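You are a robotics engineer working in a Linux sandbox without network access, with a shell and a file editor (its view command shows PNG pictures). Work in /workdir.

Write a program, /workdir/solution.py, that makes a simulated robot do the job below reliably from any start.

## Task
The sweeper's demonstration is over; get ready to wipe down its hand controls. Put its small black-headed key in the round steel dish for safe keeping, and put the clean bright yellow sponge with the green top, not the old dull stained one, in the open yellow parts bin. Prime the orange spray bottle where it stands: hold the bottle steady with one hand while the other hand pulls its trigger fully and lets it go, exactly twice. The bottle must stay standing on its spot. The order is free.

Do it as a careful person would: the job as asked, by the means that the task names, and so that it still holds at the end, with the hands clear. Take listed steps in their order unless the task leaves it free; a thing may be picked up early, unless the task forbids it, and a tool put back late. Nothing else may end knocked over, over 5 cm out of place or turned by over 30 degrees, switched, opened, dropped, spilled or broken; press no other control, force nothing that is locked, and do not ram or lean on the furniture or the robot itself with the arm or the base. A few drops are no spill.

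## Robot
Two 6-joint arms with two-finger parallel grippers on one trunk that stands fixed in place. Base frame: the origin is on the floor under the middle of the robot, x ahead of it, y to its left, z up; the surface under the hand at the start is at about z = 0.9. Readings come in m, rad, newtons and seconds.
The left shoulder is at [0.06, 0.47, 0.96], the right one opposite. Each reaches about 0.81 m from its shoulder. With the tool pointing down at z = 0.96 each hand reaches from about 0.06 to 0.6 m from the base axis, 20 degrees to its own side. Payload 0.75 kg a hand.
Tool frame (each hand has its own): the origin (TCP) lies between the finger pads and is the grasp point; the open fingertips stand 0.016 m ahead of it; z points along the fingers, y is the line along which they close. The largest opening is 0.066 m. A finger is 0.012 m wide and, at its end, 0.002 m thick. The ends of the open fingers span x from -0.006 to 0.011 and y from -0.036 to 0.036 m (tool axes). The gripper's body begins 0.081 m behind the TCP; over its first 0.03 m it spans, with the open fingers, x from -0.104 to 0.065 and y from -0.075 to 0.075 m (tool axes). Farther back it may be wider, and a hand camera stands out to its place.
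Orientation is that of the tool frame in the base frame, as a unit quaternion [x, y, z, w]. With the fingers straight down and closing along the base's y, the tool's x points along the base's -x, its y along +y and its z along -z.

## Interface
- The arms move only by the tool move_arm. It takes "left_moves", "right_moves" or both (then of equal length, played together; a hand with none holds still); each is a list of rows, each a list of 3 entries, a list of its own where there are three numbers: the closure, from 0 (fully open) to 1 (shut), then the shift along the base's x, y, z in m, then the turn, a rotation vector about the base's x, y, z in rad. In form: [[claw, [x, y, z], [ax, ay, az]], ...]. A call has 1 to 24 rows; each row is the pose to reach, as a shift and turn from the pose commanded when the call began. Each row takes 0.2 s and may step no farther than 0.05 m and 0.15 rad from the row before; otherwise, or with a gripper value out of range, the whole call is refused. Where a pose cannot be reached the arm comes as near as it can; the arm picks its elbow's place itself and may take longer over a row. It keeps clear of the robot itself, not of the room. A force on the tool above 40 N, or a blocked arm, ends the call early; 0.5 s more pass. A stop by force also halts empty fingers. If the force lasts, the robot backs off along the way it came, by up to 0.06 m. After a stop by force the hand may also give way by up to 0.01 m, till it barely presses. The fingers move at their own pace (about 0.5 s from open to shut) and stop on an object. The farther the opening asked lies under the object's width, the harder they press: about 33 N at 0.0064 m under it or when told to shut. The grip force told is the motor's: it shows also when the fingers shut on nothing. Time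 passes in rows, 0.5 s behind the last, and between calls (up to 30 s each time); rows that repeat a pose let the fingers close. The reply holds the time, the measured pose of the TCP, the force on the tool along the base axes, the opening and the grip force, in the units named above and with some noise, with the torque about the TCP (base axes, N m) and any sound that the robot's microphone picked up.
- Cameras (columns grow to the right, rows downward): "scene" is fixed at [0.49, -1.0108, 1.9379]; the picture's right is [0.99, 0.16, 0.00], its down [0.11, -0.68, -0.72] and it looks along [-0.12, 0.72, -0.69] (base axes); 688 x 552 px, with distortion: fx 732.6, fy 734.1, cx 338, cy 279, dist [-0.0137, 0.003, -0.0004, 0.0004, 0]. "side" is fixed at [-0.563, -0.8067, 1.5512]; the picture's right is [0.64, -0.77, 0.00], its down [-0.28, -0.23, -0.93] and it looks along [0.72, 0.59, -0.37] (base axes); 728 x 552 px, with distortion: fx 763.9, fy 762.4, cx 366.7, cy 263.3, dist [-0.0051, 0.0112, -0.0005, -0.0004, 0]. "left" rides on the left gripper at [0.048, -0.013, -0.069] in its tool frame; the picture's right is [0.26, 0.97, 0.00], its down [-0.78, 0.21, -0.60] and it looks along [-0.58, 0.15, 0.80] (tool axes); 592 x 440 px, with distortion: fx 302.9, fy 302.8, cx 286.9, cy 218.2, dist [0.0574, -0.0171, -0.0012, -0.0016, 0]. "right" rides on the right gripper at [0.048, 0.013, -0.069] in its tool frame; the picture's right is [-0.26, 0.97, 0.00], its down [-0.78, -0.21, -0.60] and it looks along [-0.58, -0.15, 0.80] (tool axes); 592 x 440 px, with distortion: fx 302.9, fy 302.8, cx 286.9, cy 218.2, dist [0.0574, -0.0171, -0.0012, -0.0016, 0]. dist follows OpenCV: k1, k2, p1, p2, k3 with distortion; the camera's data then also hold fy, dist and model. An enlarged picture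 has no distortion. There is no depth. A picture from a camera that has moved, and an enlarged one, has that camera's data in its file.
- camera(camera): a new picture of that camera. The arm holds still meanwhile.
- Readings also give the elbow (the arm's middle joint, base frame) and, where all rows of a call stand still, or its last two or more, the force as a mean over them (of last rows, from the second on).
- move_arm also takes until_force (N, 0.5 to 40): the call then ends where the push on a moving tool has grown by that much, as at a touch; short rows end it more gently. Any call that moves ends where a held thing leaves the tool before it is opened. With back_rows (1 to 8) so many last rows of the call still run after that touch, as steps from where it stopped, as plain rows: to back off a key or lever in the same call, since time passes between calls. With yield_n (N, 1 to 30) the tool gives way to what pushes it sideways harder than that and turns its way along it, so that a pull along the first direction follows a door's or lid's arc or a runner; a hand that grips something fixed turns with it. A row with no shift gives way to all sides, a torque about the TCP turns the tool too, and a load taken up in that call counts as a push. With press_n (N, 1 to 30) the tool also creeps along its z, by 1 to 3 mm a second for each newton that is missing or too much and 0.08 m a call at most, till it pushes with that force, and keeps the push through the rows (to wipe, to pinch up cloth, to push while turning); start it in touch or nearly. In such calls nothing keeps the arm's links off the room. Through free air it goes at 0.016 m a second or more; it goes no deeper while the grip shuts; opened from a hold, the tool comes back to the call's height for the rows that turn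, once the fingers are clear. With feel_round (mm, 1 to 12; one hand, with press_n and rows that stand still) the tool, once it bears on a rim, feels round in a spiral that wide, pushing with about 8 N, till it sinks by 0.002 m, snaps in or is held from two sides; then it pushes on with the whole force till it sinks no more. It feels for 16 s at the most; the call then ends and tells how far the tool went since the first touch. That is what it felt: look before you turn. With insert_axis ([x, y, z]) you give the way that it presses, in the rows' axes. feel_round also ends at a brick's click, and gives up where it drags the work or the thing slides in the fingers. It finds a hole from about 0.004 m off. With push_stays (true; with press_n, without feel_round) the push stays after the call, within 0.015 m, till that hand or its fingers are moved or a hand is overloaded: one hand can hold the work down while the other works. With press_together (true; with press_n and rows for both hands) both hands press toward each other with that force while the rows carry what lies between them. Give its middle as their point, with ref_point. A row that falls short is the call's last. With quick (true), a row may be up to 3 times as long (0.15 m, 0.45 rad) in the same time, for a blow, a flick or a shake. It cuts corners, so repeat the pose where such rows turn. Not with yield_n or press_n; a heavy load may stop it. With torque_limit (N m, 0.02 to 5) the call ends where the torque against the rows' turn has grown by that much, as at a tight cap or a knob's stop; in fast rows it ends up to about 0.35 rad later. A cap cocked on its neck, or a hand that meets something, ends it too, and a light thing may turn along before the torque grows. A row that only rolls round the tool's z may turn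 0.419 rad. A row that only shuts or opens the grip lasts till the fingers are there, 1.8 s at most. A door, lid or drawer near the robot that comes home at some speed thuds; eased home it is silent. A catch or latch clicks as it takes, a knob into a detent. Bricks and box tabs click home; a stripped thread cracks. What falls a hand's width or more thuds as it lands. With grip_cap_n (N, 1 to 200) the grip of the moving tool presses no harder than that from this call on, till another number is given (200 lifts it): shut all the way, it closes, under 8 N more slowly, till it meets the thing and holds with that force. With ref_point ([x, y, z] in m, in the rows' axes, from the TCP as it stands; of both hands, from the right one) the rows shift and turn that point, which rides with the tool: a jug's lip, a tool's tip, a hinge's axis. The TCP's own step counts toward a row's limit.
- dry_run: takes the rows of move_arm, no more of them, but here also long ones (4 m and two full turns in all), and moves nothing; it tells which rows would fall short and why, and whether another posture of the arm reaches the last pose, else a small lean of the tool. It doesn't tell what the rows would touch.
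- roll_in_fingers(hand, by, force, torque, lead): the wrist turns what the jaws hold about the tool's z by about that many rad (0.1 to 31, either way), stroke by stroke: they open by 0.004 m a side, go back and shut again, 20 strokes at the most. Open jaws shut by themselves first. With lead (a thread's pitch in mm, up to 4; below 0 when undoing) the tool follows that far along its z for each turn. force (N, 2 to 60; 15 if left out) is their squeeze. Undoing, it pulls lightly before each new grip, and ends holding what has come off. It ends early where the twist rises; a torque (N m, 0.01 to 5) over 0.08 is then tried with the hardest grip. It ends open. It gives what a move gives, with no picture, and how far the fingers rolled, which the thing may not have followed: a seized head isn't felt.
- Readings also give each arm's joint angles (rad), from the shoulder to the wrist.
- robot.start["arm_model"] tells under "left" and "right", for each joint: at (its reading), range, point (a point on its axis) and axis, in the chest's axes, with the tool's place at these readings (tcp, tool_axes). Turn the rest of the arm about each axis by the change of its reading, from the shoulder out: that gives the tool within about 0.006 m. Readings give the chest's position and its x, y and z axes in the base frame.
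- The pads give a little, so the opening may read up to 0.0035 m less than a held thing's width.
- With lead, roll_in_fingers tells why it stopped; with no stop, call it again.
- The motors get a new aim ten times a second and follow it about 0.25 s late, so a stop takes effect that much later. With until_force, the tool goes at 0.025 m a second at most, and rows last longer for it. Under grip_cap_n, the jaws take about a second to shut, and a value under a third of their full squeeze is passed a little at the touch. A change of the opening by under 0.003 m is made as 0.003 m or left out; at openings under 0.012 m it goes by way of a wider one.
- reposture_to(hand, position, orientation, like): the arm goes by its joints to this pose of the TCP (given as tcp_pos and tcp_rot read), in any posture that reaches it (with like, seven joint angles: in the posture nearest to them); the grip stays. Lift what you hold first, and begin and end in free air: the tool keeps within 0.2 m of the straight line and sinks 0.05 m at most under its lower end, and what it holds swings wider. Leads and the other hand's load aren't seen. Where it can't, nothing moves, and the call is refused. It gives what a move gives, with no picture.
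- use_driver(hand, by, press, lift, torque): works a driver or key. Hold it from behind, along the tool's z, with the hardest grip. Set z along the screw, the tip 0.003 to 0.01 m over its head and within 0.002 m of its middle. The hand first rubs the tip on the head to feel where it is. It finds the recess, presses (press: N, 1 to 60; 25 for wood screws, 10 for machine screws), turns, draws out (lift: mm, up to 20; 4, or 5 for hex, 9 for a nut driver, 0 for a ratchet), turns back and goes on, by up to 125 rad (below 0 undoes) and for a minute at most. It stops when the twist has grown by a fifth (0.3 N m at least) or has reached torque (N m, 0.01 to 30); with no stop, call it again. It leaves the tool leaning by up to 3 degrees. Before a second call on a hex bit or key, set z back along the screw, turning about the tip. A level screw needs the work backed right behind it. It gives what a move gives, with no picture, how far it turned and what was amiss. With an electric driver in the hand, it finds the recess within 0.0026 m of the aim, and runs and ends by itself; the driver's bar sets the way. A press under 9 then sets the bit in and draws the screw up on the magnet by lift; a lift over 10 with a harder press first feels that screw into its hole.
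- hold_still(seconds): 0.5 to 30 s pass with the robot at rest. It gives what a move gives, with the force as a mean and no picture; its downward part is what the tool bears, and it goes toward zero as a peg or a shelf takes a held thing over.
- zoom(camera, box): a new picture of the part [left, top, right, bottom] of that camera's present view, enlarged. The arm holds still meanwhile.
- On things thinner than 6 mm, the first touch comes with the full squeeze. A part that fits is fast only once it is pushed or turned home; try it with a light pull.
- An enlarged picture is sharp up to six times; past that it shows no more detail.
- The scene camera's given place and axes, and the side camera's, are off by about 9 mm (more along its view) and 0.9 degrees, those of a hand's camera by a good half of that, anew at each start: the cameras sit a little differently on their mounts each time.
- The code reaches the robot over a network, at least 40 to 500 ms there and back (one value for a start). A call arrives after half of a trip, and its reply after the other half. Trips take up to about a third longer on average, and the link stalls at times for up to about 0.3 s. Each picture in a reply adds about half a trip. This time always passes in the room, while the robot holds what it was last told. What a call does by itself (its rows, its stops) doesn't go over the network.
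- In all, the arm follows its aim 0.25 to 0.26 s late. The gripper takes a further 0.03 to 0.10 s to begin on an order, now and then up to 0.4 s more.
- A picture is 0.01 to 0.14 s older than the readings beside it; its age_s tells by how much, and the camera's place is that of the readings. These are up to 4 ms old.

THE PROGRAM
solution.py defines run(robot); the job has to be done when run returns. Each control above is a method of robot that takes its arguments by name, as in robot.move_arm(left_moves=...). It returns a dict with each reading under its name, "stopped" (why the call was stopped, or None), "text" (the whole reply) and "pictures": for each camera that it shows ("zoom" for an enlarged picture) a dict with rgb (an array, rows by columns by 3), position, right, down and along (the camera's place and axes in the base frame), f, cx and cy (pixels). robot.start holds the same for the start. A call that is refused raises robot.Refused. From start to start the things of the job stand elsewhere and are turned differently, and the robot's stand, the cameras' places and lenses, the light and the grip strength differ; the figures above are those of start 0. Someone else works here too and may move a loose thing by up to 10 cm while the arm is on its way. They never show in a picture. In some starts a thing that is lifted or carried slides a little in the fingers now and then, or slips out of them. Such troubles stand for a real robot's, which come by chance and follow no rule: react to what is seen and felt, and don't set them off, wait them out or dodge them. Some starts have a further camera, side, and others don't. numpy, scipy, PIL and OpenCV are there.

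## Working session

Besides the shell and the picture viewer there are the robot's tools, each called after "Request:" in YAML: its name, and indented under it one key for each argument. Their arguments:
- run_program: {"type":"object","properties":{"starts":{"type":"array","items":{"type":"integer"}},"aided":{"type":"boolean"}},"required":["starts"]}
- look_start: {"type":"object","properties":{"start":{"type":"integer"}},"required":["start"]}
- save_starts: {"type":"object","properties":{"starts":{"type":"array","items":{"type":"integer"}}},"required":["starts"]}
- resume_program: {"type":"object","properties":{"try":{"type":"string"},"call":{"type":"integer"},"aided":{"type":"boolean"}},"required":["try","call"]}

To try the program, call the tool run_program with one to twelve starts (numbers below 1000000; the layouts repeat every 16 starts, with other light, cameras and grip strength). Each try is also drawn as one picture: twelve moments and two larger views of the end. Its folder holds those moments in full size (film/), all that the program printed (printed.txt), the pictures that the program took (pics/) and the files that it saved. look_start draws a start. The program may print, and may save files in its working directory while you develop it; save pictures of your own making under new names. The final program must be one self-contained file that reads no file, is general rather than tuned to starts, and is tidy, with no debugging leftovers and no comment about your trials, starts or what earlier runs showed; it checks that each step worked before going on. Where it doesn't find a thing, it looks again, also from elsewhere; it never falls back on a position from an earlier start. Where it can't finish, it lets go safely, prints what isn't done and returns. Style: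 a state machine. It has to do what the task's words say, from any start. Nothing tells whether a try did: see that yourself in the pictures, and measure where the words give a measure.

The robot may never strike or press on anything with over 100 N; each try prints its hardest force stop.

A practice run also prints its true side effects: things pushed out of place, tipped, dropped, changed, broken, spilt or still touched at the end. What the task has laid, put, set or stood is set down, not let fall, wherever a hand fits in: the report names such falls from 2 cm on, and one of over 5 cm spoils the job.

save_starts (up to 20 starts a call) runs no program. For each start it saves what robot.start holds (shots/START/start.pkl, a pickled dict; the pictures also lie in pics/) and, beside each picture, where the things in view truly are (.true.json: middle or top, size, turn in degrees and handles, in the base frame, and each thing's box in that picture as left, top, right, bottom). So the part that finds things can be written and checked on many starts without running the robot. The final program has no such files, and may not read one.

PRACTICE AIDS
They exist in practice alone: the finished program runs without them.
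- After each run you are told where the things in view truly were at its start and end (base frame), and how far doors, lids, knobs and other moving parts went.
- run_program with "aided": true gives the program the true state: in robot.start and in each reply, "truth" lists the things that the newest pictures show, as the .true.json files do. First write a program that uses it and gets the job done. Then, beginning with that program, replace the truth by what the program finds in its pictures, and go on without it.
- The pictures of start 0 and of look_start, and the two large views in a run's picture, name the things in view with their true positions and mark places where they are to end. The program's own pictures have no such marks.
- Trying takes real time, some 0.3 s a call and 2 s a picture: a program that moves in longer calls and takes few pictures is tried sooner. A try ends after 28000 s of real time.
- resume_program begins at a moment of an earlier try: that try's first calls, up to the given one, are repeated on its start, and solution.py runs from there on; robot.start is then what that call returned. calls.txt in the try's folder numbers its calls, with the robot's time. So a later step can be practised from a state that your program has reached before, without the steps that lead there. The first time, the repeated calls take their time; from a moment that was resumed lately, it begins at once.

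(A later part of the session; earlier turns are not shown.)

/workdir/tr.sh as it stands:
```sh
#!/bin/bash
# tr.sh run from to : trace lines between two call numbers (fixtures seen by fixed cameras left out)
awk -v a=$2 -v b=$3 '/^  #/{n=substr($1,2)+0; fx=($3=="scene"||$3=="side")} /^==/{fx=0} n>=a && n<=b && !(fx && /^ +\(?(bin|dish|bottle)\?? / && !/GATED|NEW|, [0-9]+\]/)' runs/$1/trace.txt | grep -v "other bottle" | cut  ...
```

Request:
run_program:
  starts: [0,3,11,14,5,9]
  aided: true

```text
start 0: the program ran to its end; ended at 453 s after 334 calls; force stops 1, the hardest at 40 N; side effects: sponge was let fall 3 cm into its place; picture: runs/035_start0/film.png
truly, at the start (base frame, m): sweeper key middle [0.37, 0.099, 0.903], turned -180.0 degrees; steel parts dish middle [0.366, 0.245, 0.921], turned 78.0 degrees; sponge middle [0.35, -0.114, 0.916]; parts bin middle [0.404, -0.361, 0.962], turned 154.0 degrees; degreaser spray middle [0.574, 0.002, 1.035], turned -62.0 degrees; degreaser spray trigger middle [0.557, 0.035, 1.125], turned to -0.0 degrees (shut 0.0, open 20.0); glass cleaner spray trigger middle [0.586, -0.533, 1.125], turned to -0.0 degrees (shut 0.0, open 20.0); glass cleaner spray middle [0.62, -0.52, 1.035], turned 20.0 degrees; measuring jug middle [0.64, 0.52, 0.972], turned -80.0 degrees
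truly, at the end (base frame, m): sweeper key middle [0.366, 0.245, 0.917], turned -161.0 degrees; steel parts dish middle [0.366, 0.245, 0.921], turned 78.0 degrees; sponge middle [0.39, -0.43, 0.92]; parts bin middle [0.404, -0.361, 0.962], turned 154.0 degrees; degreaser spray middle [0.575, 0.002, 1.035], turned -62.0 degrees; degreaser spray trigger middle [0.558, 0.034, 1.125], turned to -0.0 degrees (shut 0.0, open 20.0); glass cleaner spray trigger middle [0.586, -0.533, 1.125], turned to -0.0 degrees (shut 0.0, open 20.0); glass cleaner spray middle [0.62, -0.52, 1.035], turned 20.0 degrees; measuring jug middle [0.64, 0.52, 0.972], turned -80.0 degrees
truly, parts that move: degreaser spray trigger turns from 0 (shut) to 20 (open) degrees: -0 at the start, -0 to 20 on the way, -0 at the end; glass cleaner spray trigger turns from 0 (shut) to 20 (open) degrees: -0 at the start, -0 to -0 on the way, -0 at the end
forced put back
MAKE_ROOM: the right hand was stopped in row 5 (right hand): the force on the tool passed its limit at 40 N (the readings are from after the stop); the commanded pose is now the measured one
forced put back
CARRY: the bin is not where it was
forced bottle shift
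HOLD_BOTTLE: the bottle is not to be seen
The job is done.
max force 24 heard [(292, 'click'), (309, 'click')]

start 3: the program ran to its end; ended at 406 s after 335 calls; force stops 0; side effects: none; picture: runs/035_start3/film.png
truly, at the start (base frame, m): sweeper key middle [0.47, 0.099, 0.903], turned -180.0 degrees; steel parts dish middle [0.512, 0.304, 0.921], turned 32.0 degrees; sponge middle [0.588, -0.168, 0.916]; parts bin middle [0.508, -0.399, 0.962], turned -160.0 degrees; degreaser spray middle [0.553, 0.029, 1.035], turned -155.0 degrees; degreaser spray trigger middle [0.586, 0.045, 1.125], turned to -0.0 degrees (shut 0.0, open 20.0); glass cleaner spray trigger middle [0.686, -0.533, 1.125], turned to -0.0 degrees (shut 0.0, open 20.0)
truly, at the end (base frame, m): sweeper key middle [0.512, 0.301, 0.917], turned -160.0 degrees; steel parts dish middle [0.512, 0.304, 0.921], turned 32.0 degrees; sponge middle [0.49, -0.364, 0.92]; parts bin middle [0.508, -0.399, 0.962], turned -160.0 degrees; degreaser spray middle [0.554, 0.03, 1.035], turned -154.0 degrees; degreaser spray trigger middle [0.587, 0.046, 1.125], turned to -0.0 degrees (shut 0.0, open 20.0); glass cleaner spray trigger middle [0.686, -0.533, 1.125], turned to -0.0 degrees (shut 0.0, open 20.0)
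truly, parts that move: degreaser spray trigger turns from 0 (shut) to 20 (open) degrees: -0 at the start, -0 to 20 on the way, -0 at the end; glass cleaner spray trigger turns from 0 (shut) to 20 (open) degrees: -0 at the start, -0 to -0 on the way, -0 at the end
forced put back
PICK: the key is not where it was
forced put back
forced bottle shift
HOLD_BOTTLE: the bottle is not to be seen
The job is done.
max force 28 heard [(299, 'click'), (315, 'click')]

start 11: the program ran to its end; ended at 468 s after 354 calls; force stops 0; side effects: none; picture: runs/035_start11/film.png
truly, at the start (base frame, m): sweeper key middle [0.52, 0.249, 0.903], turned -180.0 degrees; steel parts dish middle [0.557, 0.464, 0.921], turned -149.0 degrees; sponge middle [0.546, -0.036, 0.916]; parts bin middle [0.549, -0.237, 0.962], turned -12.0 degrees; degreaser spray middle [0.51, 0.157, 1.035], turned -54.0 degrees; degreaser spray trigger middle [0.488, 0.187, 1.125], turned to -0.0 degrees (shut 0.0, open 20.0); glass cleaner spray trigger middle [0.736, -0.383, 1.125], turned to -0.0 degrees (shut 0.0, open 20.0)
truly, at the end (base frame, m): sweeper key middle [0.556, 0.445, 0.917], turned 180.0 degrees; steel parts dish middle [0.557, 0.464, 0.921], turned -149.0 degrees; sponge middle [0.538, -0.246, 0.92]; parts bin middle [0.549, -0.237, 0.962], turned -12.0 degrees; degreaser spray middle [0.512, 0.157, 1.035], turned -55.0 degrees; degreaser spray trigger middle [0.491, 0.187, 1.125], turned to -0.0 degrees (shut 0.0, open 20.0)
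truly, parts that move: degreaser spray trigger turns from 0 (shut) to 20 (open) degrees: -0 at the start, -0 to 20 on the way, -0 at the end; glass cleaner spray trigger turns from 0 (shut) to 20 (open) degrees: -0 at the start, -0 to -0 on the way, -0 at the end
forced put back
PICK: the key is not to be seen
forced put back
PICK: the sponge is not to be seen
PLAN_PRIMING: the hands find no room at the bottle
forced bottle shift
HOLD_BOTTLE: the bottle is not to be seen
The job is done.
max force 28 heard [(316, 'click'), (334, 'click')]

start 14: the program ran to its end; ended at 411 s after 306 calls; force stops 0; side effects: none; picture: runs/035_start14/film.png
truly, at the start (base frame, m): sweeper key middle [0.47, 0.149, 0.903], turned -180.0 degrees; steel parts dish middle [0.591, 0.278, 0.921], turned 134.0 degrees; sponge middle [0.6, -0.136, 0.916]; parts bin middle [0.527, -0.409, 0.962], turned 173.0 degrees; degreaser spray middle [0.558, 0.065, 1.035], turned -33.0 degrees; degreaser spray trigger middle [0.527, 0.085, 1.125], turned to -0.0 degrees (shut 0.0, open 20.0); glass cleaner spray trigger middle [0.686, -0.483, 1.125], turned to -0.0 degrees (shut 0.0, open 20.0)
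truly, at the end (base frame, m): sweeper key middle [0.59, 0.349, 0.917], turned -152.0 degrees; steel parts dish middle [0.589, 0.349, 0.921], turned 142.0 degrees; sponge middle [0.54, -0.369, 0.92]; parts bin middle [0.527, -0.409, 0.962], turned 173.0 degrees; degreaser spray middle [0.559, 0.067, 1.035], turned -40.0 degrees; degreaser spray trigger middle [0.531, 0.091, 1.125], turned to -0.0 degrees (shut 0.0, open 20.0); glass cleaner spray trigger middle [0.686, -0.483, 1.125], turned to -0.0 degrees (shut 0.0, open 20.0)
truly, parts that move: degreaser spray trigger turns from 0 (shut) to 20 (open) degrees: -0 at the start, -0 to 20 on the way, -0 at the end; glass cleaner spray trigger turns from 0 (shut) to 20 (open) degrees: -0 at the start, -0 to -0 on the way, -0 at the end; charger switch turns from 0 (shut) to 90 (open) degrees: 0 at the start, 0 to 0 on the way, 0 at the end
FIND: the dish has been moved
forced put back
forced put back
forced bottle shift
HOLD_BOTTLE: the bottle is not to be seen
The job is done.
max force 35 heard [(272, 'click'), (288, 'click')]

start 5: the program ran to its end; ended at 441 s after 306 calls; force stops 0; side effects: none; picture: runs/035_start5/film.png
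truly, at the start (base frame, m): sweeper key middle [0.47, 0.149, 0.903], turned -180.0 degrees; steel parts dish middle [0.556, 0.337, 0.921], turned 154.0 degrees; sponge middle [0.474, -0.203, 0.916]; parts bin middle [0.556, -0.416, 0.962], turned -173.0 degrees; degreaser spray middle [0.547, 0.051, 1.035], turned 120.0 degrees; degreaser spray trigger middle [0.565, 0.019, 1.125], turned to -0.0 degrees (shut 0.0, open 20.0); glass cleaner spray trigger middle [0.686, -0.483, 1.125], turned to -0.0 degrees (shut 0.0, open 20.0)
truly, at the end (base frame, m): sweeper key middle [0.557, 0.337, 0.917], turned -149.0 degrees; steel parts dish middle [0.556, 0.337, 0.921], turned 154.0 degrees; sponge middle [0.554, -0.404, 0.92]; parts bin middle [0.557, -0.419, 0.962], turned -173.0 degrees; degreaser spray middle [0.548, 0.05, 1.035], turned 119.0 degrees; degreaser spray trigger middle [0.566, 0.018, 1.125], turned to -0.0 degrees (shut 0.0, open 20.0); glass cleaner spray trigger middle [0.686, -0.483, 1.125], turned to -0.0 degrees (shut 0.0, open 20.0)
truly, parts that move: degreaser spray trigger turns from 0 (shut) to 20 (open) degrees: -0 at the start, -0 to 20 on the way, -0 at the end; glass cleaner spray trigger turns from 0 (shut) to 20 (open) degrees: -0 at the start, -0 to -0 on the way, -0 at the end
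forced put back
PICK: the key is not to be seen
forced put back
forced bottle shift
HOLD_BOTTLE: the bottle is not where it was
The job is done.
max force 29 heard [(272, 'click'), (286, 'click')]

start 9: the program ran to its end; ended at 453 s after 300 calls; force stops 0; side effects: none; picture: runs/035_start9/film.png
truly, at the start (base frame, m): sweeper key middle [0.37, 0.199, 0.903], turned -180.0 degrees; steel parts dish middle [0.413, 0.364, 0.921], turned -42.0 degrees; sponge middle [0.499, -0.07, 0.916]; parts bin middle [0.406, -0.284, 0.962], turned 70.0 degrees; degreaser spray middle [0.365, 0.039, 1.035], turned 153.0 degrees; degreaser spray trigger middle [0.398, 0.022, 1.125], turned to -0.0 degrees (shut 0.0, open 20.0); glass cleaner spray trigger middle [0.586, -0.433, 1.125], turned to -0.0 degrees (shut 0.0, open 20.0); glass cleaner spray middle [0.62, -0.42, 1.035], turned 20.0 degrees
truly, at the end (base frame, m): sweeper key middle [0.41, 0.363, 0.917], turned -150.0 degrees; steel parts dish middle [0.411, 0.363, 0.921], turned -42.0 degrees; sponge middle [0.418, -0.29, 0.92]; parts bin middle [0.406, -0.284, 0.962], turned 70.0 degrees; degreaser spray middle [0.367, 0.041, 1.035], turned 159.0 degrees; degreaser spray trigger middle [0.401, 0.028, 1.125], turned to -0.0 degrees (shut 0.0, open 20.0); glass cleaner spray trigger middle [0.586, -0.433, 1.125], turned to -0.0 degrees (shut 0.0, open 20.0); glass cleaner spray middle [0.62, -0.42, 1.035], turned 20.0 degrees
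truly, parts that move: degreaser spray trigger turns from 0 (shut) to 20 (open) degrees: -0 at the start, -0 to 20 on the way, -0 at the end; glass cleaner spray trigger turns from 0 (shut) to 20 (open) degrees: -0 at the start, -0 to -0 on the way, -0 at the end
forced put back
forced put back
forced bottle shift
HOLD_BOTTLE: the bottle is not where it was
The job is done.
max force 29 heard [(266, 'click'), (280, 'click')]
```

```bash
cd /workdir && grep -n "^== " runs/035_start0/trace.txt | tr '\n' ' ' | sed 's/Errand at call//g; s/[0-9]*:== //g' | cut -c1-1500; echo; a=$(grep "stopped in row" runs/035_start0/trace.txt | grep force | head -1 | sed 's/ *#\([0-9]*\) .*/\1/'); ./tr.sh 035_start0 $((a-9)) $((a+2)) 150
```

```text
SURVEY NoneType at call 0, 0 s CALIBRATE NoneType at call 0, 0 s CHOOSE NoneType at call 8, 7 s FIND Key 8, 7 s PICK Key 18, 16 s CARRY Key 29, 32 s PUT_BACK Key 35, 36 s CHOOSE Key 41, 45 s FIND Key 41, 45 s PICK Key 52, 53 s CARRY Key 63, 68 s SET_DOWN Key 69, 72 s FIND Key 74, 80 s CHOOSE Key 78, 82 s FIND Sponge 80, 87 s MAKE_ROOM Sponge 87, 94 s RECOVER Sponge 97, 108 s CHOOSE Sponge 99, 112 s FIND Sponge 99, 112 s PICK Sponge 107, 120 s CARRY Sponge 120, 139 s PUT_BACK Sponge 127, 146 s CHOOSE Sponge 132, 157 s FIND Sponge 132, 157 s PICK Sponge 142, 171 s CARRY Sponge 155, 190 s RECOVER Sponge 166, 206 s CARRY Sponge 166, 206 s SET_DOWN Sponge 172, 217 s FIND Sponge 182, 233 s CHOOSE Sponge 186, 236 s PLAN_PRIMING Priming at call 188, 241 s HOLD_BOTTLE Priming at call 206, 268 s RECOVER Priming at call 226, 298 s LET_GO Priming at call 226, 298 s CHOOSE Priming at call 230, 302 s PLAN_PRIMING Priming at call 230, 302 s HOLD_BOTTLE Priming at call 255, 349 s REACH_TRIGGER Priming at call 280, 385 s PULL Priming at call 290, 394 s RELEASE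 Priming at call 294, 400 s REACH_TRIGGER Priming at call 297, 404 s PULL Priming at call 307, 411 s RELEASE Priming at call 311, 417 s LET_GO Priming at call 314, 421 s CHOOSE Priming at call 319, 429 s REPORT Priming at call 334, 452 s 

  #88 camera right ([0.35, -0.114, 0.916], None, None)
     plan right cost 1.23 own 1.18 clear [50. 50. 50. 50. 50. 50. 46. 42. 41.] q [ 0.99  0.16  1.58 -0.    1.4   0.69] 0.1s
  #89 r 2 rows tcp [ 0.324 -0.129  1.077] w 36.0 g 0 F 20 q [ 0.93  0.26  1.18 -0.04  1.7   0.54]  
  #90 r 4 rows tcp [ 0.286 -0.133  0.998] w 36.0 g 0 F 18 q [ 1.    0.16  1.57 -0.03  1.4   0.68]  
  #91 camera scene ([0.35, -0.114, 0.916], None, None)
     sponge 0.97 0.95 212 [-0.5 0.0 -0.1|-0.0 -0.0 -0.3] at 0.350 -0.110 167 chi [0]
  #92 camera right ([0.35, -0.114, 0.916], None, None)
     sponge 0.97 0.74 510 [-0.4 -0.4 -0.3|0.0 0.1 0.3] at 0.350 -0.111 168 chi [0]
  #93 r 2 rows tcp [ 0.285 -0.134  0.997] w 14.0 g 0 F 16 q [ 1.    0.16  1.58 -0.03  1.39  0.68]  
  #94 r 7 rows tcp [ 0.284 -0.13   0.965] w 14.0 g 0 F 8 q [ 1.    0.19  1.64 -0.04  1.3   0.69]  
  #95 r 6 rows tcp [ 0.284 -0.132  0.93 ] w 14.0 g 0 F 7 q [ 1.    0.22  1.72 -0.03  1.2   0.68]  
     settle miss (tool) [-0.3  0.8  0. ]
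  #96 r 5 rows tcp [ 0.284 -0.132  0.912] w 14.0 g 0 F 8 q [ 1.    0.25  1.76 -0.03  1.13  0.68]  
  #97 r 18 rows tcp [ 0.285 -0.131  0.91 ] w 14.4 g 2 F 7 q [ 0.99  0.28  1.71 -0.02  1.19  0.67]  stopped in row 5 (right hand): the force on the too
!! setback
== RECOVER SpongeErrand at call 97, 108 s
  #98 r 2 rows tcp [ 0.278 -0.124  0.91 ] w 64.8 g 0 F 14 q [1.01 0.28 1.71 0.   1.18 0.68]  
  #99 r 7 rows tcp [ 0.282 -0.138  1.051] w 65.6 g 0 F 8 q [ 0.99 -0.07  1.71 -0.01  1.19  0.66]  
== CHOOSE SpongeErrand at call 99, 112 s
== FIND SpongeErrand at call 99, 112 s
     plan right cost 0.36 own 0.31 clear [50.] q [ 0.47 -0.37  1.43 -0.03  1.91  0.67] 0.0s
```

```bash
cd /workdir && a=$(grep "== SET_DOWN Sponge" runs/035_start0/trace.txt | tail -1 | sed 's/.*call \([0-9]*\),.*/\1/'); ./tr.sh 035_start0 $((a-18)) $((a+14)) 160; echo; grep -B3 -A8 "plan none" runs/035_start11/trace.txt | cut -c1-150 | head -50
```

```text
  #154 r 5 rows tcp [ 0.341 -0.101  0.965] w 16.8 g 10 F 9 q [ 0.85  0.07  1.93  0.3   0.56 -2.18]  
  #155 camera right ([0.355, -0.089, 0.954], None, None)
     held fit 0.38 0.44 355 [-4.  8.  3. -4.  2.  4.]
     held None centre in tool [ 1.2 -6.3 14. ]
== CARRY SpongeErrand at call 155, 190 s
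  #156 r 5 rows tcp [ 0.335 -0.107  1.048] w 16.0 g 10 F 8 q [ 0.86 -0.11  1.93  0.29  0.56 -2.18]  
  #157 camera scene ([0.349, -0.094, 1.041], None, None)
     plan right cost 1.86 own 0.96 clear [13. 13. 16.] q [ 0.34  0.15  1.79 -0.13  1.34  0.82] 3.1s
  #158 r 12 rows tcp [ 0.357 -0.184  1.108] w 16.0 g 10 F 10 q [ 0.72 -0.28  1.89  0.16  0.77 -1.33]  
  #159 camera scene ([0.376, -0.178, 1.097], None, None)
  #160 r 12 rows tcp [ 0.382 -0.286  1.105] w 16.0 g 10 F 10 q [ 0.53 -0.3   1.83 -0.03  1.07 -0.2 ]  
  #161 camera scene ([0.393, -0.292, 1.084], None, None)
  #162 r 12 rows tcp [ 0.389 -0.389  1.09 ] w 16.0 g 10 F 15 q [ 0.34 -0.26  1.78 -0.17  1.32  0.81]  
  #163 camera scene ([0.389, -0.395, 1.064], None, None)
  #164 camera right ([0.389, -0.395, 1.064], None, None)
     held fit 0.46 0.43 335 [-3.  5.  2. -6.  4.  3.]
     held None centre in tool [ 3.8  0.1 17.3]
  #165 camera right ([0.389, -0.395, 1.064], None, None)
     bin 0.44 0.14 260 [-5.3 -28.5 26.2|0.1 -1.4 -178.1] at 0.398 -0.388 -114 chi [22]
  #166 camera scene ([0.389, -0.395, 1.064], None, None)
!! setback
== RECOVER SpongeErrand at call 166, 206 s
== CARRY SpongeErrand at call 166, 206 s
  #167 camera scene ([0.389, -0.395, 1.064], None, None)
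     plan right cost 1.89 own 0.45 clear [10. 16. 21.] q [ 0.35  0.16  1.75 -0.3   1.55  0.94] 3.0s
  #168 r 17 rows tcp [ 0.368 -0.428  1.106] w 16.0 g 10 F 12 q [ 0.36 -0.25  1.73 -0.35  1.55  0.92]  
  #169 camera scene ([0.364, -0.439, 1.08], None, None)
  #170 camera right ([0.364, -0.439, 1.08], None, None)
     held fit 0.47 0.45 310 [-1. -3.  1. -2.  1. -0.]
     held None centre in tool [ 4.9 -1.3 20.7]
  #171 camera right ([0.364, -0.439, 1.08], None, None)
  #172 camera scene ([0.364, -0.439, 1.08], None, None)
== SET_DOWN SpongeErrand at call 172, 217 s
  #173 r 7 rows tcp [ 0.395 -0.422  1.015] w 16.0 g 10 F 14 q [ 0.35  0.03  1.73 -0.35  1.55  0.92]  
     settle miss (tool) [-1.  -0.4 -2.2]
  #174 r 8 rows tcp [ 0.403 -0.42   0.971] w 15.2 g 11 F 16 q [ 0.34  0.18  1.71 -0.35  1.56  0.92]  
  #175 r 2 rows tcp [ 0.404 -0.42   0.971] w 66.0 g 0 F 7 q [ 0.34  0.18  1.71 -0.35  1.56  0.92]  
  #176 r 4 rows tcp [ 0.401 -0.421  1.001] w 66.0 g 0 F 8 q [ 0.35  0.1   1.71 -0.36  1.57  0.92]  
  #177 camera right ([0.39, -0.43, 0.92], None, None)
  #178 r 2 rows tcp [ 0.401 -0.422  1.002] w 36.0 g 0 F 8 q [ 0.34  0.09  1.71 -0.36  1.57  0.92]  
  #179 camera right ([0.39, -0.43, 0.92], None, None)
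  #180 r 2 rows tcp [ 0.402 -0.422  1.003] w 66.0 g 0 F 10 q [ 0.34  0.09  1.71 -0.36  1.56  0.92]  
     clings False
  #181 r 2 rows tcp [ 0.402 -0.422  1.004] w 66.0 g 0 F 7 q [ 0.34  0.09  1.71 -0.36  1.56  0.92]  
  #182 r 4 rows tcp [ 0.388 -0.426  1.071] w 66.0 g 0 F 15 q [ 0.35 -0.12  1.71 -0.36  1.56  0.92]  
== FIND SpongeErrand at call 182, 233 s
     plan right cost 0.72 own 0.65 clear [50.] q [-0.06 -0.58  1.59  0.41  1.77  1.35] 0.1s
  #183 r 12 rows tcp [ 0.27  -0.415  1.229] w 66.0 g 0 F 9 q [-0.06 -0.57  1.57  0.35  1.78  1.34]  
  #184 camera scene ([0.39, -0.43, 0.92], None, None)
  #185 camera right ([0.39, -0.43, 0.92], None, None)
     bin 0.74 0.74 765 [4.5 28.2 -15.4|-0.4 -0.6 -0.0] at 0.408 -0.331 64 chi [18]
  #186 camera right ([0.39, -0.43, 0.92], None, None)
     inside True
== CHOOSE SpongeErrand at call 186, 236 s

     plan left cost 2.36 own 0.99 clear [13. 14. 13. 15. 11.] q [-0.31  0.56  1.17 -0.57  1.17 -1.74] 0.2s
== MAKE_ROOM KeyErrand at call 78, 77 s
  #79 camera left ([0.546, -0.036, 0.916], None, None)
     plan none
== PICK KeyErrand at call 79, 77 s
  #80 l 2 rows tcp [0.539 0.241 0.984] w 44.0 g 0 F 20 q [-0.26  0.53  1.16 -0.53  1.37 -0.65]  
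  #81 l 10 rows tcp [0.564 0.21  0.972] w 44.0 g 0 F 11 q [-0.3   0.58  1.14 -0.57  1.21 -1.69]  
  #82 camera scene ([0.546, -0.036, 0.916], None, None)
     dish 0.94 0.99 215 [0.1 0.4 0.0|-0.0 0.0 0.2] at 0.560 0.463 -0 chi [0]
     bottle 0.96 0.72 220 [-0.9 -0.4 -0.0|0.1 0.0 -0.6] at 0.512 0.154 124 chi [0]
     sponge 0.98 1.00 176 [0.1 0.1 0.0|0.0 -0.0 0.1] at 0.546 -0.040 79 chi [0]
     bin 0.92 1.00 513 [0.1 -0.0 0.3|-0.1 -0.0 0.0] at 0.549 -0.243 -103 chi [0]
--
     plan right cost 2.19 own 1.19 clear [20. 17. 13. 13. 13.] q [ 0.86  0.67  0.94 -0.45  1.01 -0.1 ] 0.3s
== MAKE_ROOM SpongeErrand at call 115, 119 s
  #116 camera right ([0.546, -0.036, 0.916], None, None)
     plan none
== PICK SpongeErrand at call 116, 119 s
  #117 r 16 rows tcp [ 0.498 -0.059  1.07 ] w 66.0 g 0 F 22 q [ 0.83  0.48  0.98 -0.26  1.1   0.96]  
  #118 camera scene ([0.546, -0.036, 0.916], None, None)
     dish 0.99 1.00 228 [0.2 -0.1 0.0|0.0 0.0 0.2] at 0.562 0.464 -0 chi [0]
     bottle 0.92 1.00 296 [0.0 -0.6 -0.0|0.0 -0.1 -0.4] at 0.516 0.154 125 chi [0]
     sponge 0.99 1.00 177 [-0.1 0.1 0.0|0.0 -0.0 0.1] at 0.550 -0.039 79 chi [0]
     bin 0.88 1.00 491 [0.3 -0.1 0.3|-0.1 -0.0 -0.0] at 0.554 -0.242 -102 chi [0]
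     other bottle 0.70 0.99 164 [-0.0 0.1 -0.2|-0.0 0.0 1.2] at 0.777 -0.376 25 chi [0]
--
     bottle 0.95 1.00 305 [0.5 0.3 -0.1|0.0 -0.1 0.3] at 0.517 0.156 126 chi [0]
     bin 0.90 1.00 499 [0.0 -0.6 0.1|-0.0 0.0 0.0] at 0.554 -0.243 -102 chi [0]
     other bottle 0.70 0.98 163 [0.0 0.6 -0.2|-0.0 0.0 0.9] at 0.778 -0.375 26 chi [0]
     plan none
     plan left cost 0.14 own 0.01 clear [50. 50. 50.] q [-0.98  0.43  1.49  1.63  1.4   1.21] 0.1s
     plan right cost 6.61 own 0.00 clear [46. 46. 46.] q [ 0.99  0.96  0.6  -1.53  0.2  -1.62] 0.0s
!! setback
== RECOVER Priming at call 229, 281 s
== LET_GO Priming at call 229, 281 s
== CHOOSE Priming at call 229, 281 s
== PLAN_PRIMING Priming at call 229, 281 s
     plan left cost 0.65 own 0.60 clear [50.] q [-0.83 -0.05  1.    0.35  1.77  0.44] 0.0s
```

```bash
cd /workdir && wc -l src/*.py && cat src/50_atlas.py
```

```text
  193 src/10_geometry.py
   98 src/20_robot.py
  428 src/30_vision.py
   53 src/40_things.py
   53 src/50_atlas.py
  290 src/60_hand.py
  256 src/70_rig.py
  311 src/80_errands.py
  156 src/85_priming.py
  181 src/90_job.py
 2019 total
# ---------------------------------------------------------------- what is believed

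class Atlas:
    """A Kalman filter over the things' spots and over how far the arms and the cameras lie off their data."""

    def __init__(self):
        self.owners, self.mean, self.covariance = np.zeros(0, object), np.zeros(0), np.zeros((0, 0))

    def __contains__(self, name):
        return (self.owners == name).any()

    def __getitem__(self, name):
        return self.mean[self.owners == name]

    def forget(self, name):
        keep = self.owners != name
        self.owners, self.mean, self.covariance = self.owners[keep], self.mean[keep], self.covariance[keep][:, keep]

    def put(self, name, mean, spread):
        self.forget(name)
        self.owners = np.append(self.owners, [name] * len(mean))
        self.mean = np.append(self.mean, mean)
        self.covariance = block_diag(self.covariance, np.diag(np.square(spread)))

    def loosen(self, name, spread):
        index = np.flatnonzero(self.owners == name)
        self.covariance[index, index] += np.square(spread)

    def matrix(self, slopes):
        """A linear function of all that is believed, from its slopes for each name."""
        matrix = np.zeros((6, len(self.mean)))
        for name, block in slopes.items():
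            matrix[:, self.owners == name] = block
        return matrix

    def doubt(self, slopes):
        matrix = self.matrix(slopes)
        return matrix @ self.covariance @ matrix.T

    def update(self, slopes, information, pull, limit=np.inf):
        """Takes in a measurement of that function, unless it surprises by more than the limit."""
        matrix, doubt = self.matrix(slopes), self.doubt(slopes)
        damping = np.linalg.inv(np.eye(6) + information @ doubt)
        weighted = damping @ pull
        if weighted @ np.linalg.lstsq(information, pull, rcond=1e-7)[0] > limit:
            return False
        gain = self.covariance @ matrix.T
        self.mean = self.mean + gain @ weighted
        self.covariance = self.covariance - gain @ damping @ information @ gain.T
        self.covariance = (self.covariance + self.covariance.T) / 2
        return True
```

```bash
cd /workdir && cat src/70_rig.py
```

```text
# ---------------------------------------------------------------- the robot and what it knows of the room

CAMERA_ERROR = np.array([10 * MM] * 3 + [0.7 * DEG] * 3)
PICTURE_ERROR = np.array([0.6 * MM] * 3 + [0.2 * DEG] * 3)
SHAPE_ERROR = np.array([0.5 * MM, 0.5 * MM, 0.7 * DEG, 0.7 * MM, 0.5 * DEG, 0.5 * DEG])
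CAMERA_CLEAR_RAY = np.array([-np.sin(21 * DEG), 0.0, np.cos(21 * DEG)])
MOVING_RANGE = 0.16
LOOKOUTS = ((0.45, 0.35), (0.42, 0.15), (0.45, -0.02), (0.62, 0.1), (0.62, 0.35))


def own_motions(pose):
    """Small shifts of a frame and turns about its origin, as columns of a shift and a turn about the origin."""
    return np.hstack([np.eye(6)[:, :3], turns_about([pose[:3, 3]] * 3, np.eye(3))])


def lookouts(hand):
    """Places on the table for a hand to look at, from its own side inwards."""
    return np.array(LOOKOUTS) * [1, np.sign(SHOULDER[hand.side][1])]


class Rig:
    """The hands, the cameras, and the map of the things."""

    def __init__(self, robot):
        self.robot, self.atlas, self.clicks = robot, Atlas(), 0
        self.hands = {side: Hand(side, self) for side in SHOULDER}
        self.fixed_cameras = [camera for camera in robot.start['pictures'] if camera not in self.hands]
        for camera in self.fixed_cameras:
            self.atlas.put(camera, np.zeros(6), CAMERA_ERROR)

    def call(self, control, **arguments):
        try:
            reply = getattr(self.robot, control)(**arguments)
        except self.robot.Refused as refusal:
            raise Setback(f'{control} was refused ({refusal})')
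        for hand in self.hands.values():
            if f'{hand.side}_joint angles' in reply:
                hand.note(reply)
        self.clicks += str(reply.get('heard')).count('click')
        return reply

    def take_clicks(self):
        """How many clicks were heard since this was last asked."""
        clicks, self.clicks = self.clicks, 0
        return clicks

    def picture(self, camera):
        return self.call('camera', camera=camera)['pictures'][camera]

    def view(self, camera, picture=None, past_load=True):
        view = View(picture or self.picture(camera), camera)
        self.aim(view)
        for hand in self.hands.values():
            if camera == hand.side:
                view.block(posed(hand.pose, fingers(hand.width) + (hand.load if past_load else [])))
            else:
                view.block(hand.solid(), rim=3)
        return view

    def aim(self, view):
        """Puts the view's camera where it is believed to be."""
        if view.camera in self.hands:
            hand = self.hands[view.camera]
            view.pose, view.slopes = hand.correction() @ view.given, hand.slopes()
        else:
            view.pose, view.slopes = moved(view.given, self.atlas[view.camera]), own_motions(view.given)
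        view.doubt = self.atlas.doubt({view.camera: view.slopes})

    def relative_slopes(self, view, name):
        motion = motion_at(standing(self.atlas[name])[:3, 3])
        return {name: np.eye(6)[:, :3], view.camera: -motion @ view.slopes}

    def learn(self, view, name, sighting):
        """Adds a sighting to the map, unless it disagrees with it; a convincing one is then entered anew."""
        shape, origin = sighting.shape, standing(sighting.spot)[:3, 3]
        shake = motion_at(origin) @ own_motions(view.pose) * PICTURE_ERROR
        stretch = motion_at(origin)[:, :3] @ (origin - view.pose[:3, 3]) * 0.01
        blur = np.linalg.inv(np.eye(6) + sighting.information @ (
            shake @ shake.T + np.outer(stretch, stretch) + np.diag(SHAPE_ERROR ** 2)))
        for limit in (40, np.inf) if convincing(sighting) else (25,):
            if limit == np.inf or name not in self.atlas:
                self.atlas.put(name, sighting.spot[:3], (0.1, 0.1, 1.0))
            miss = sighting.spot - np.append(self.atlas[name], np.zeros(3))
            miss[2] = wrap(miss[2], shape.period) if shape.period else 0
            pull = sighting.information @ miss + sighting.pull
            if self.atlas.update(self.relative_slopes(view, name), blur @ sighting.information, blur @ pull, limit):
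                self.aim(view)
                return True
        return False

    def frame_of(self, name):
        return standing(self.atlas[name])

    def distance(self, points, hand, ignored=()):
        """The least distance of each row of points from the mapped things and from the other arm."""
        solids = [(shape.field, self.frame_of(name)) for name, shape in THINGS.items()
                  if shape.field and name in self.atlas and name not in ignored]
        for other in self.hands.values():
            if other is not hand:
                solids += zip(ARM_FIELDS, other.frames(other.joints))
        return np.min([field.nearest(pose, points) for field, pose in solids], 0)

    def refit(self, view, name):
        """Looks for a mapped thing where it is believed to be; also tells how much of it should be in sight."""
        shape, spot = THINGS[name], self.atlas[name]
        in_sight = view.shows(np.vstack(shape.at(spot)[0])).mean()
        if in_sight < 0.1:
            return None, in_sight
        spread = np.sqrt(np.trace(self.atlas.doubt(self.relative_slopes(view, name))[:2, :2]))
        return match(view, shape, spot, min(0.01 + 2.5 * spread, 0.06), spot[2]), in_sight

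    def closer(self, view, shape, place):
        """An enlarged view of a small thing at the place, or the view itself if it shows enough."""
        middle = np.append(place[:2], TABLE_Z)
        pixels = shape.extent * view.f / view.local(middle)[2]
        if pixels > 60:
            return view
        half = max(2.2 * pixels, 55)
        centre = np.clip(view.project(middle), half, view.size - half)
        window = [int(value) for value in (*(centre - half), *(centre + half))]
        return self.view(view.camera, self.call('zoom', camera=view.camera, box=window)['pictures']['zoom'])

    def seek(self, view, name, within=np.inf, to_beat=0.0):
        """Searches the view for a thing, within that distance of where it is mapped, and maps it anew."""
        shape = THINGS[name]
        for sighting in search(view, shape)[:3]:
            if name in self.atlas and np.linalg.norm(sighting.spot[:2] - self.atlas[name][:2]) > within:
                continue
            source = view
            if shape.marker and sighting.score > 0.3:
                source = self.closer(view, shape, sighting.spot)
                sighting = match(source, shape, sighting.spot, shape.extent / 2)
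            if convincing(sighting) and sighting.score > to_beat:
                self.learn(source, name, sighting)
                self.aim(view)
                return sighting
        return None

    def sight(self, view, name, wanted):
        """Maps a thing from the view. If it is not where it is expected, it is searched for: anywhere if it is
        wanted, and nearby if it is a fixture that should be in sight."""
        sighting, in_sight = self.refit(view, name) if name in self.atlas else (None, 1.0)
        if plausible(sighting) and self.learn(view, name, sighting):
            return sighting
        if wanted:
            return self.seek(view, name)
        if name in FIXTURES and in_sight > 0.5:
            return self.seek(view, name, MOVING_RANGE, sighting.score + 0.2 if sighting else 0.0)
        return None

    def study(self, view, wanted=()):
        """Brings the map up to date from a view, the nearest things first. Gives the sightings by their names."""
        def remoteness(name):
            if name not in self.atlas:
                return np.inf
            return np.linalg.norm(view.local(np.append(self.atlas[name][:2], TABLE_Z + THINGS[name].middle)))

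        seen = {}
        for name in sorted(THINGS, key=remoteness):
            sighting = self.sight(view, name, name in wanted)
            if sighting:
                seen[name] = sighting
                if name in FIXTURES:
                    view.block(sum(THINGS[name].at(self.atlas[name]), []), rim=0)
        return seen

    def look(self, camera, *wanted):
        return self.study(self.view(camera), wanted)

    def locate(self, name):
        """Looks for a thing with the fixed cameras; tells whether it was seen."""
        return any(name in self.look(camera, name) for camera in self.fixed_cameras)

    def glance(self):
        """Checks with the fixed cameras that nothing has been moved into the way."""
        before = {name: self.atlas[name][:2] for name in LANDMARKS if name in self.atlas}
        for camera in self.fixed_cameras:
            seen = self.look(camera)
            if all(convincing(seen.get(name)) for name in LANDMARKS):
                break
        for name, place in before.items():
            if np.linalg.norm(self.atlas[name][:2] - place) > 0.025:
                raise Setback(f'the {name} has been moved')

    def watch(self, hand, name, cameras=(), good=plausible):
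        """Looks at a thing that the hand is closing in on; it has to be about where it was."""
        before = inverse(hand.pose) @ self.frame_of(name)
        if not any(good(self.look(camera, name).get(name)) for camera in (hand.side, *cameras)):
            raise OutOfSight(f'the {name} is not to be seen')
        change = gap(before, inverse(hand.pose) @ self.frame_of(name))
        if np.linalg.norm(change[:3]) > 0.03 or np.linalg.norm(change[3:]) > 12 * DEG:
            raise Setback(f'the {name} is not where it was')

    def lens(self, hand):
        """What the hand's camera can see past the fingers and their load, as a view in the tool frame."""
        view = View(self.robot.start['pictures'][hand.side])
        view.pose = hand.mount_fix @ hand.given_mount
        view.block(fingers(hand.width) + hand.load)
        return view

    def face(self, hand, corners, distance):
        """Takes the hand to where its camera sees the corners of something from about that distance."""
        lens, target = self.lens(hand), corners.mean(0)
        ray = lens.clearest_ray() if hand.load else CAMERA_CLEAR_RAY
        azimuth, dip, roll, scale = grid(hand.bearing(target) + np.arange(-60, 61, 30) * DEG, np.arange(30, 91, 10) * DEG,
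                                         np.arange(-120, 121, 30) * DEG, (1.0, 1.2, 1.5))
        turns = tool_turn(azimuth, dip, roll)
        rays = turns @ ray
        eyes = target - distance * scale[:, None] * rays
        sight_lines = target + (eyes - target)[:, None] * np.linspace(0.3, 1, 12)[:, None]
        poses = frame(turns, eyes - turns @ lens.pose[:3, 3])
        hidden = 1 - lens.shows(carry(inverse(poses), corners)).mean(1)
        costs = (2 * (scale - 1) + 2 * (1 + rays[:, 2]) + 3 * hidden + crowding(self.distance(sight_lines, hand), 0.03)
                 + 0.5 * hand.wrist_turn(poses))
        hand.travel(poses[hand.choose([poses], costs, ROUTE_MARGIN + 0.01, floor=0.02)])

    def visit(self, hand, name):
        """Looks at a mapped thing from close by; tells whether it was seen."""
        shape = THINGS[name]
        for _ in range(2):
            before = self.atlas[name]
            self.face(hand, carry(self.frame_of(name), shape.bounds), 0.14 + 0.9 * shape.extent)
            if name not in self.look(hand.side, name):
                return False
            if np.linalg.norm(self.atlas[name][:2] - before[:2]) < 0.04:
                break
        return True

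    def find(self, hand, name, hints=()):
        """Gets a thing before the hand's camera: by the map, by the fixed cameras or by going over the table."""
        if name in self.atlas and self.visit(hand, name):
            return
        for camera in self.fixed_cameras:
            if name in self.look(camera, name) and self.visit(hand, name):
                return
        for place in [*hints, *lookouts(hand)]:
            self.face(hand, np.array([[*place, TABLE_Z]]), 0.42)
            if name in self.look(hand.side, name) and self.visit(hand, name):
                return
        raise Setback(f'the {name} was not found')

    def calibrate(self, hand):
        """Finds out how the hand's camera sits on its mount; tells whether the fingers showed well enough."""
        views, openings = [], []
        for opening in (0.03, FULL_OPENING):
            hand.grip(opening)
            picture = self.picture(hand.side)
            views.append(View(picture))
            openings.append(hand.width)
        mount, support = fit_mount(hand.given_mount, views, openings)
        hand.mount_fix = mount @ inverse(hand.given_mount)
        if support > 0.6:
            self.study(self.view(hand.side, picture))
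        return support > 0.6
```

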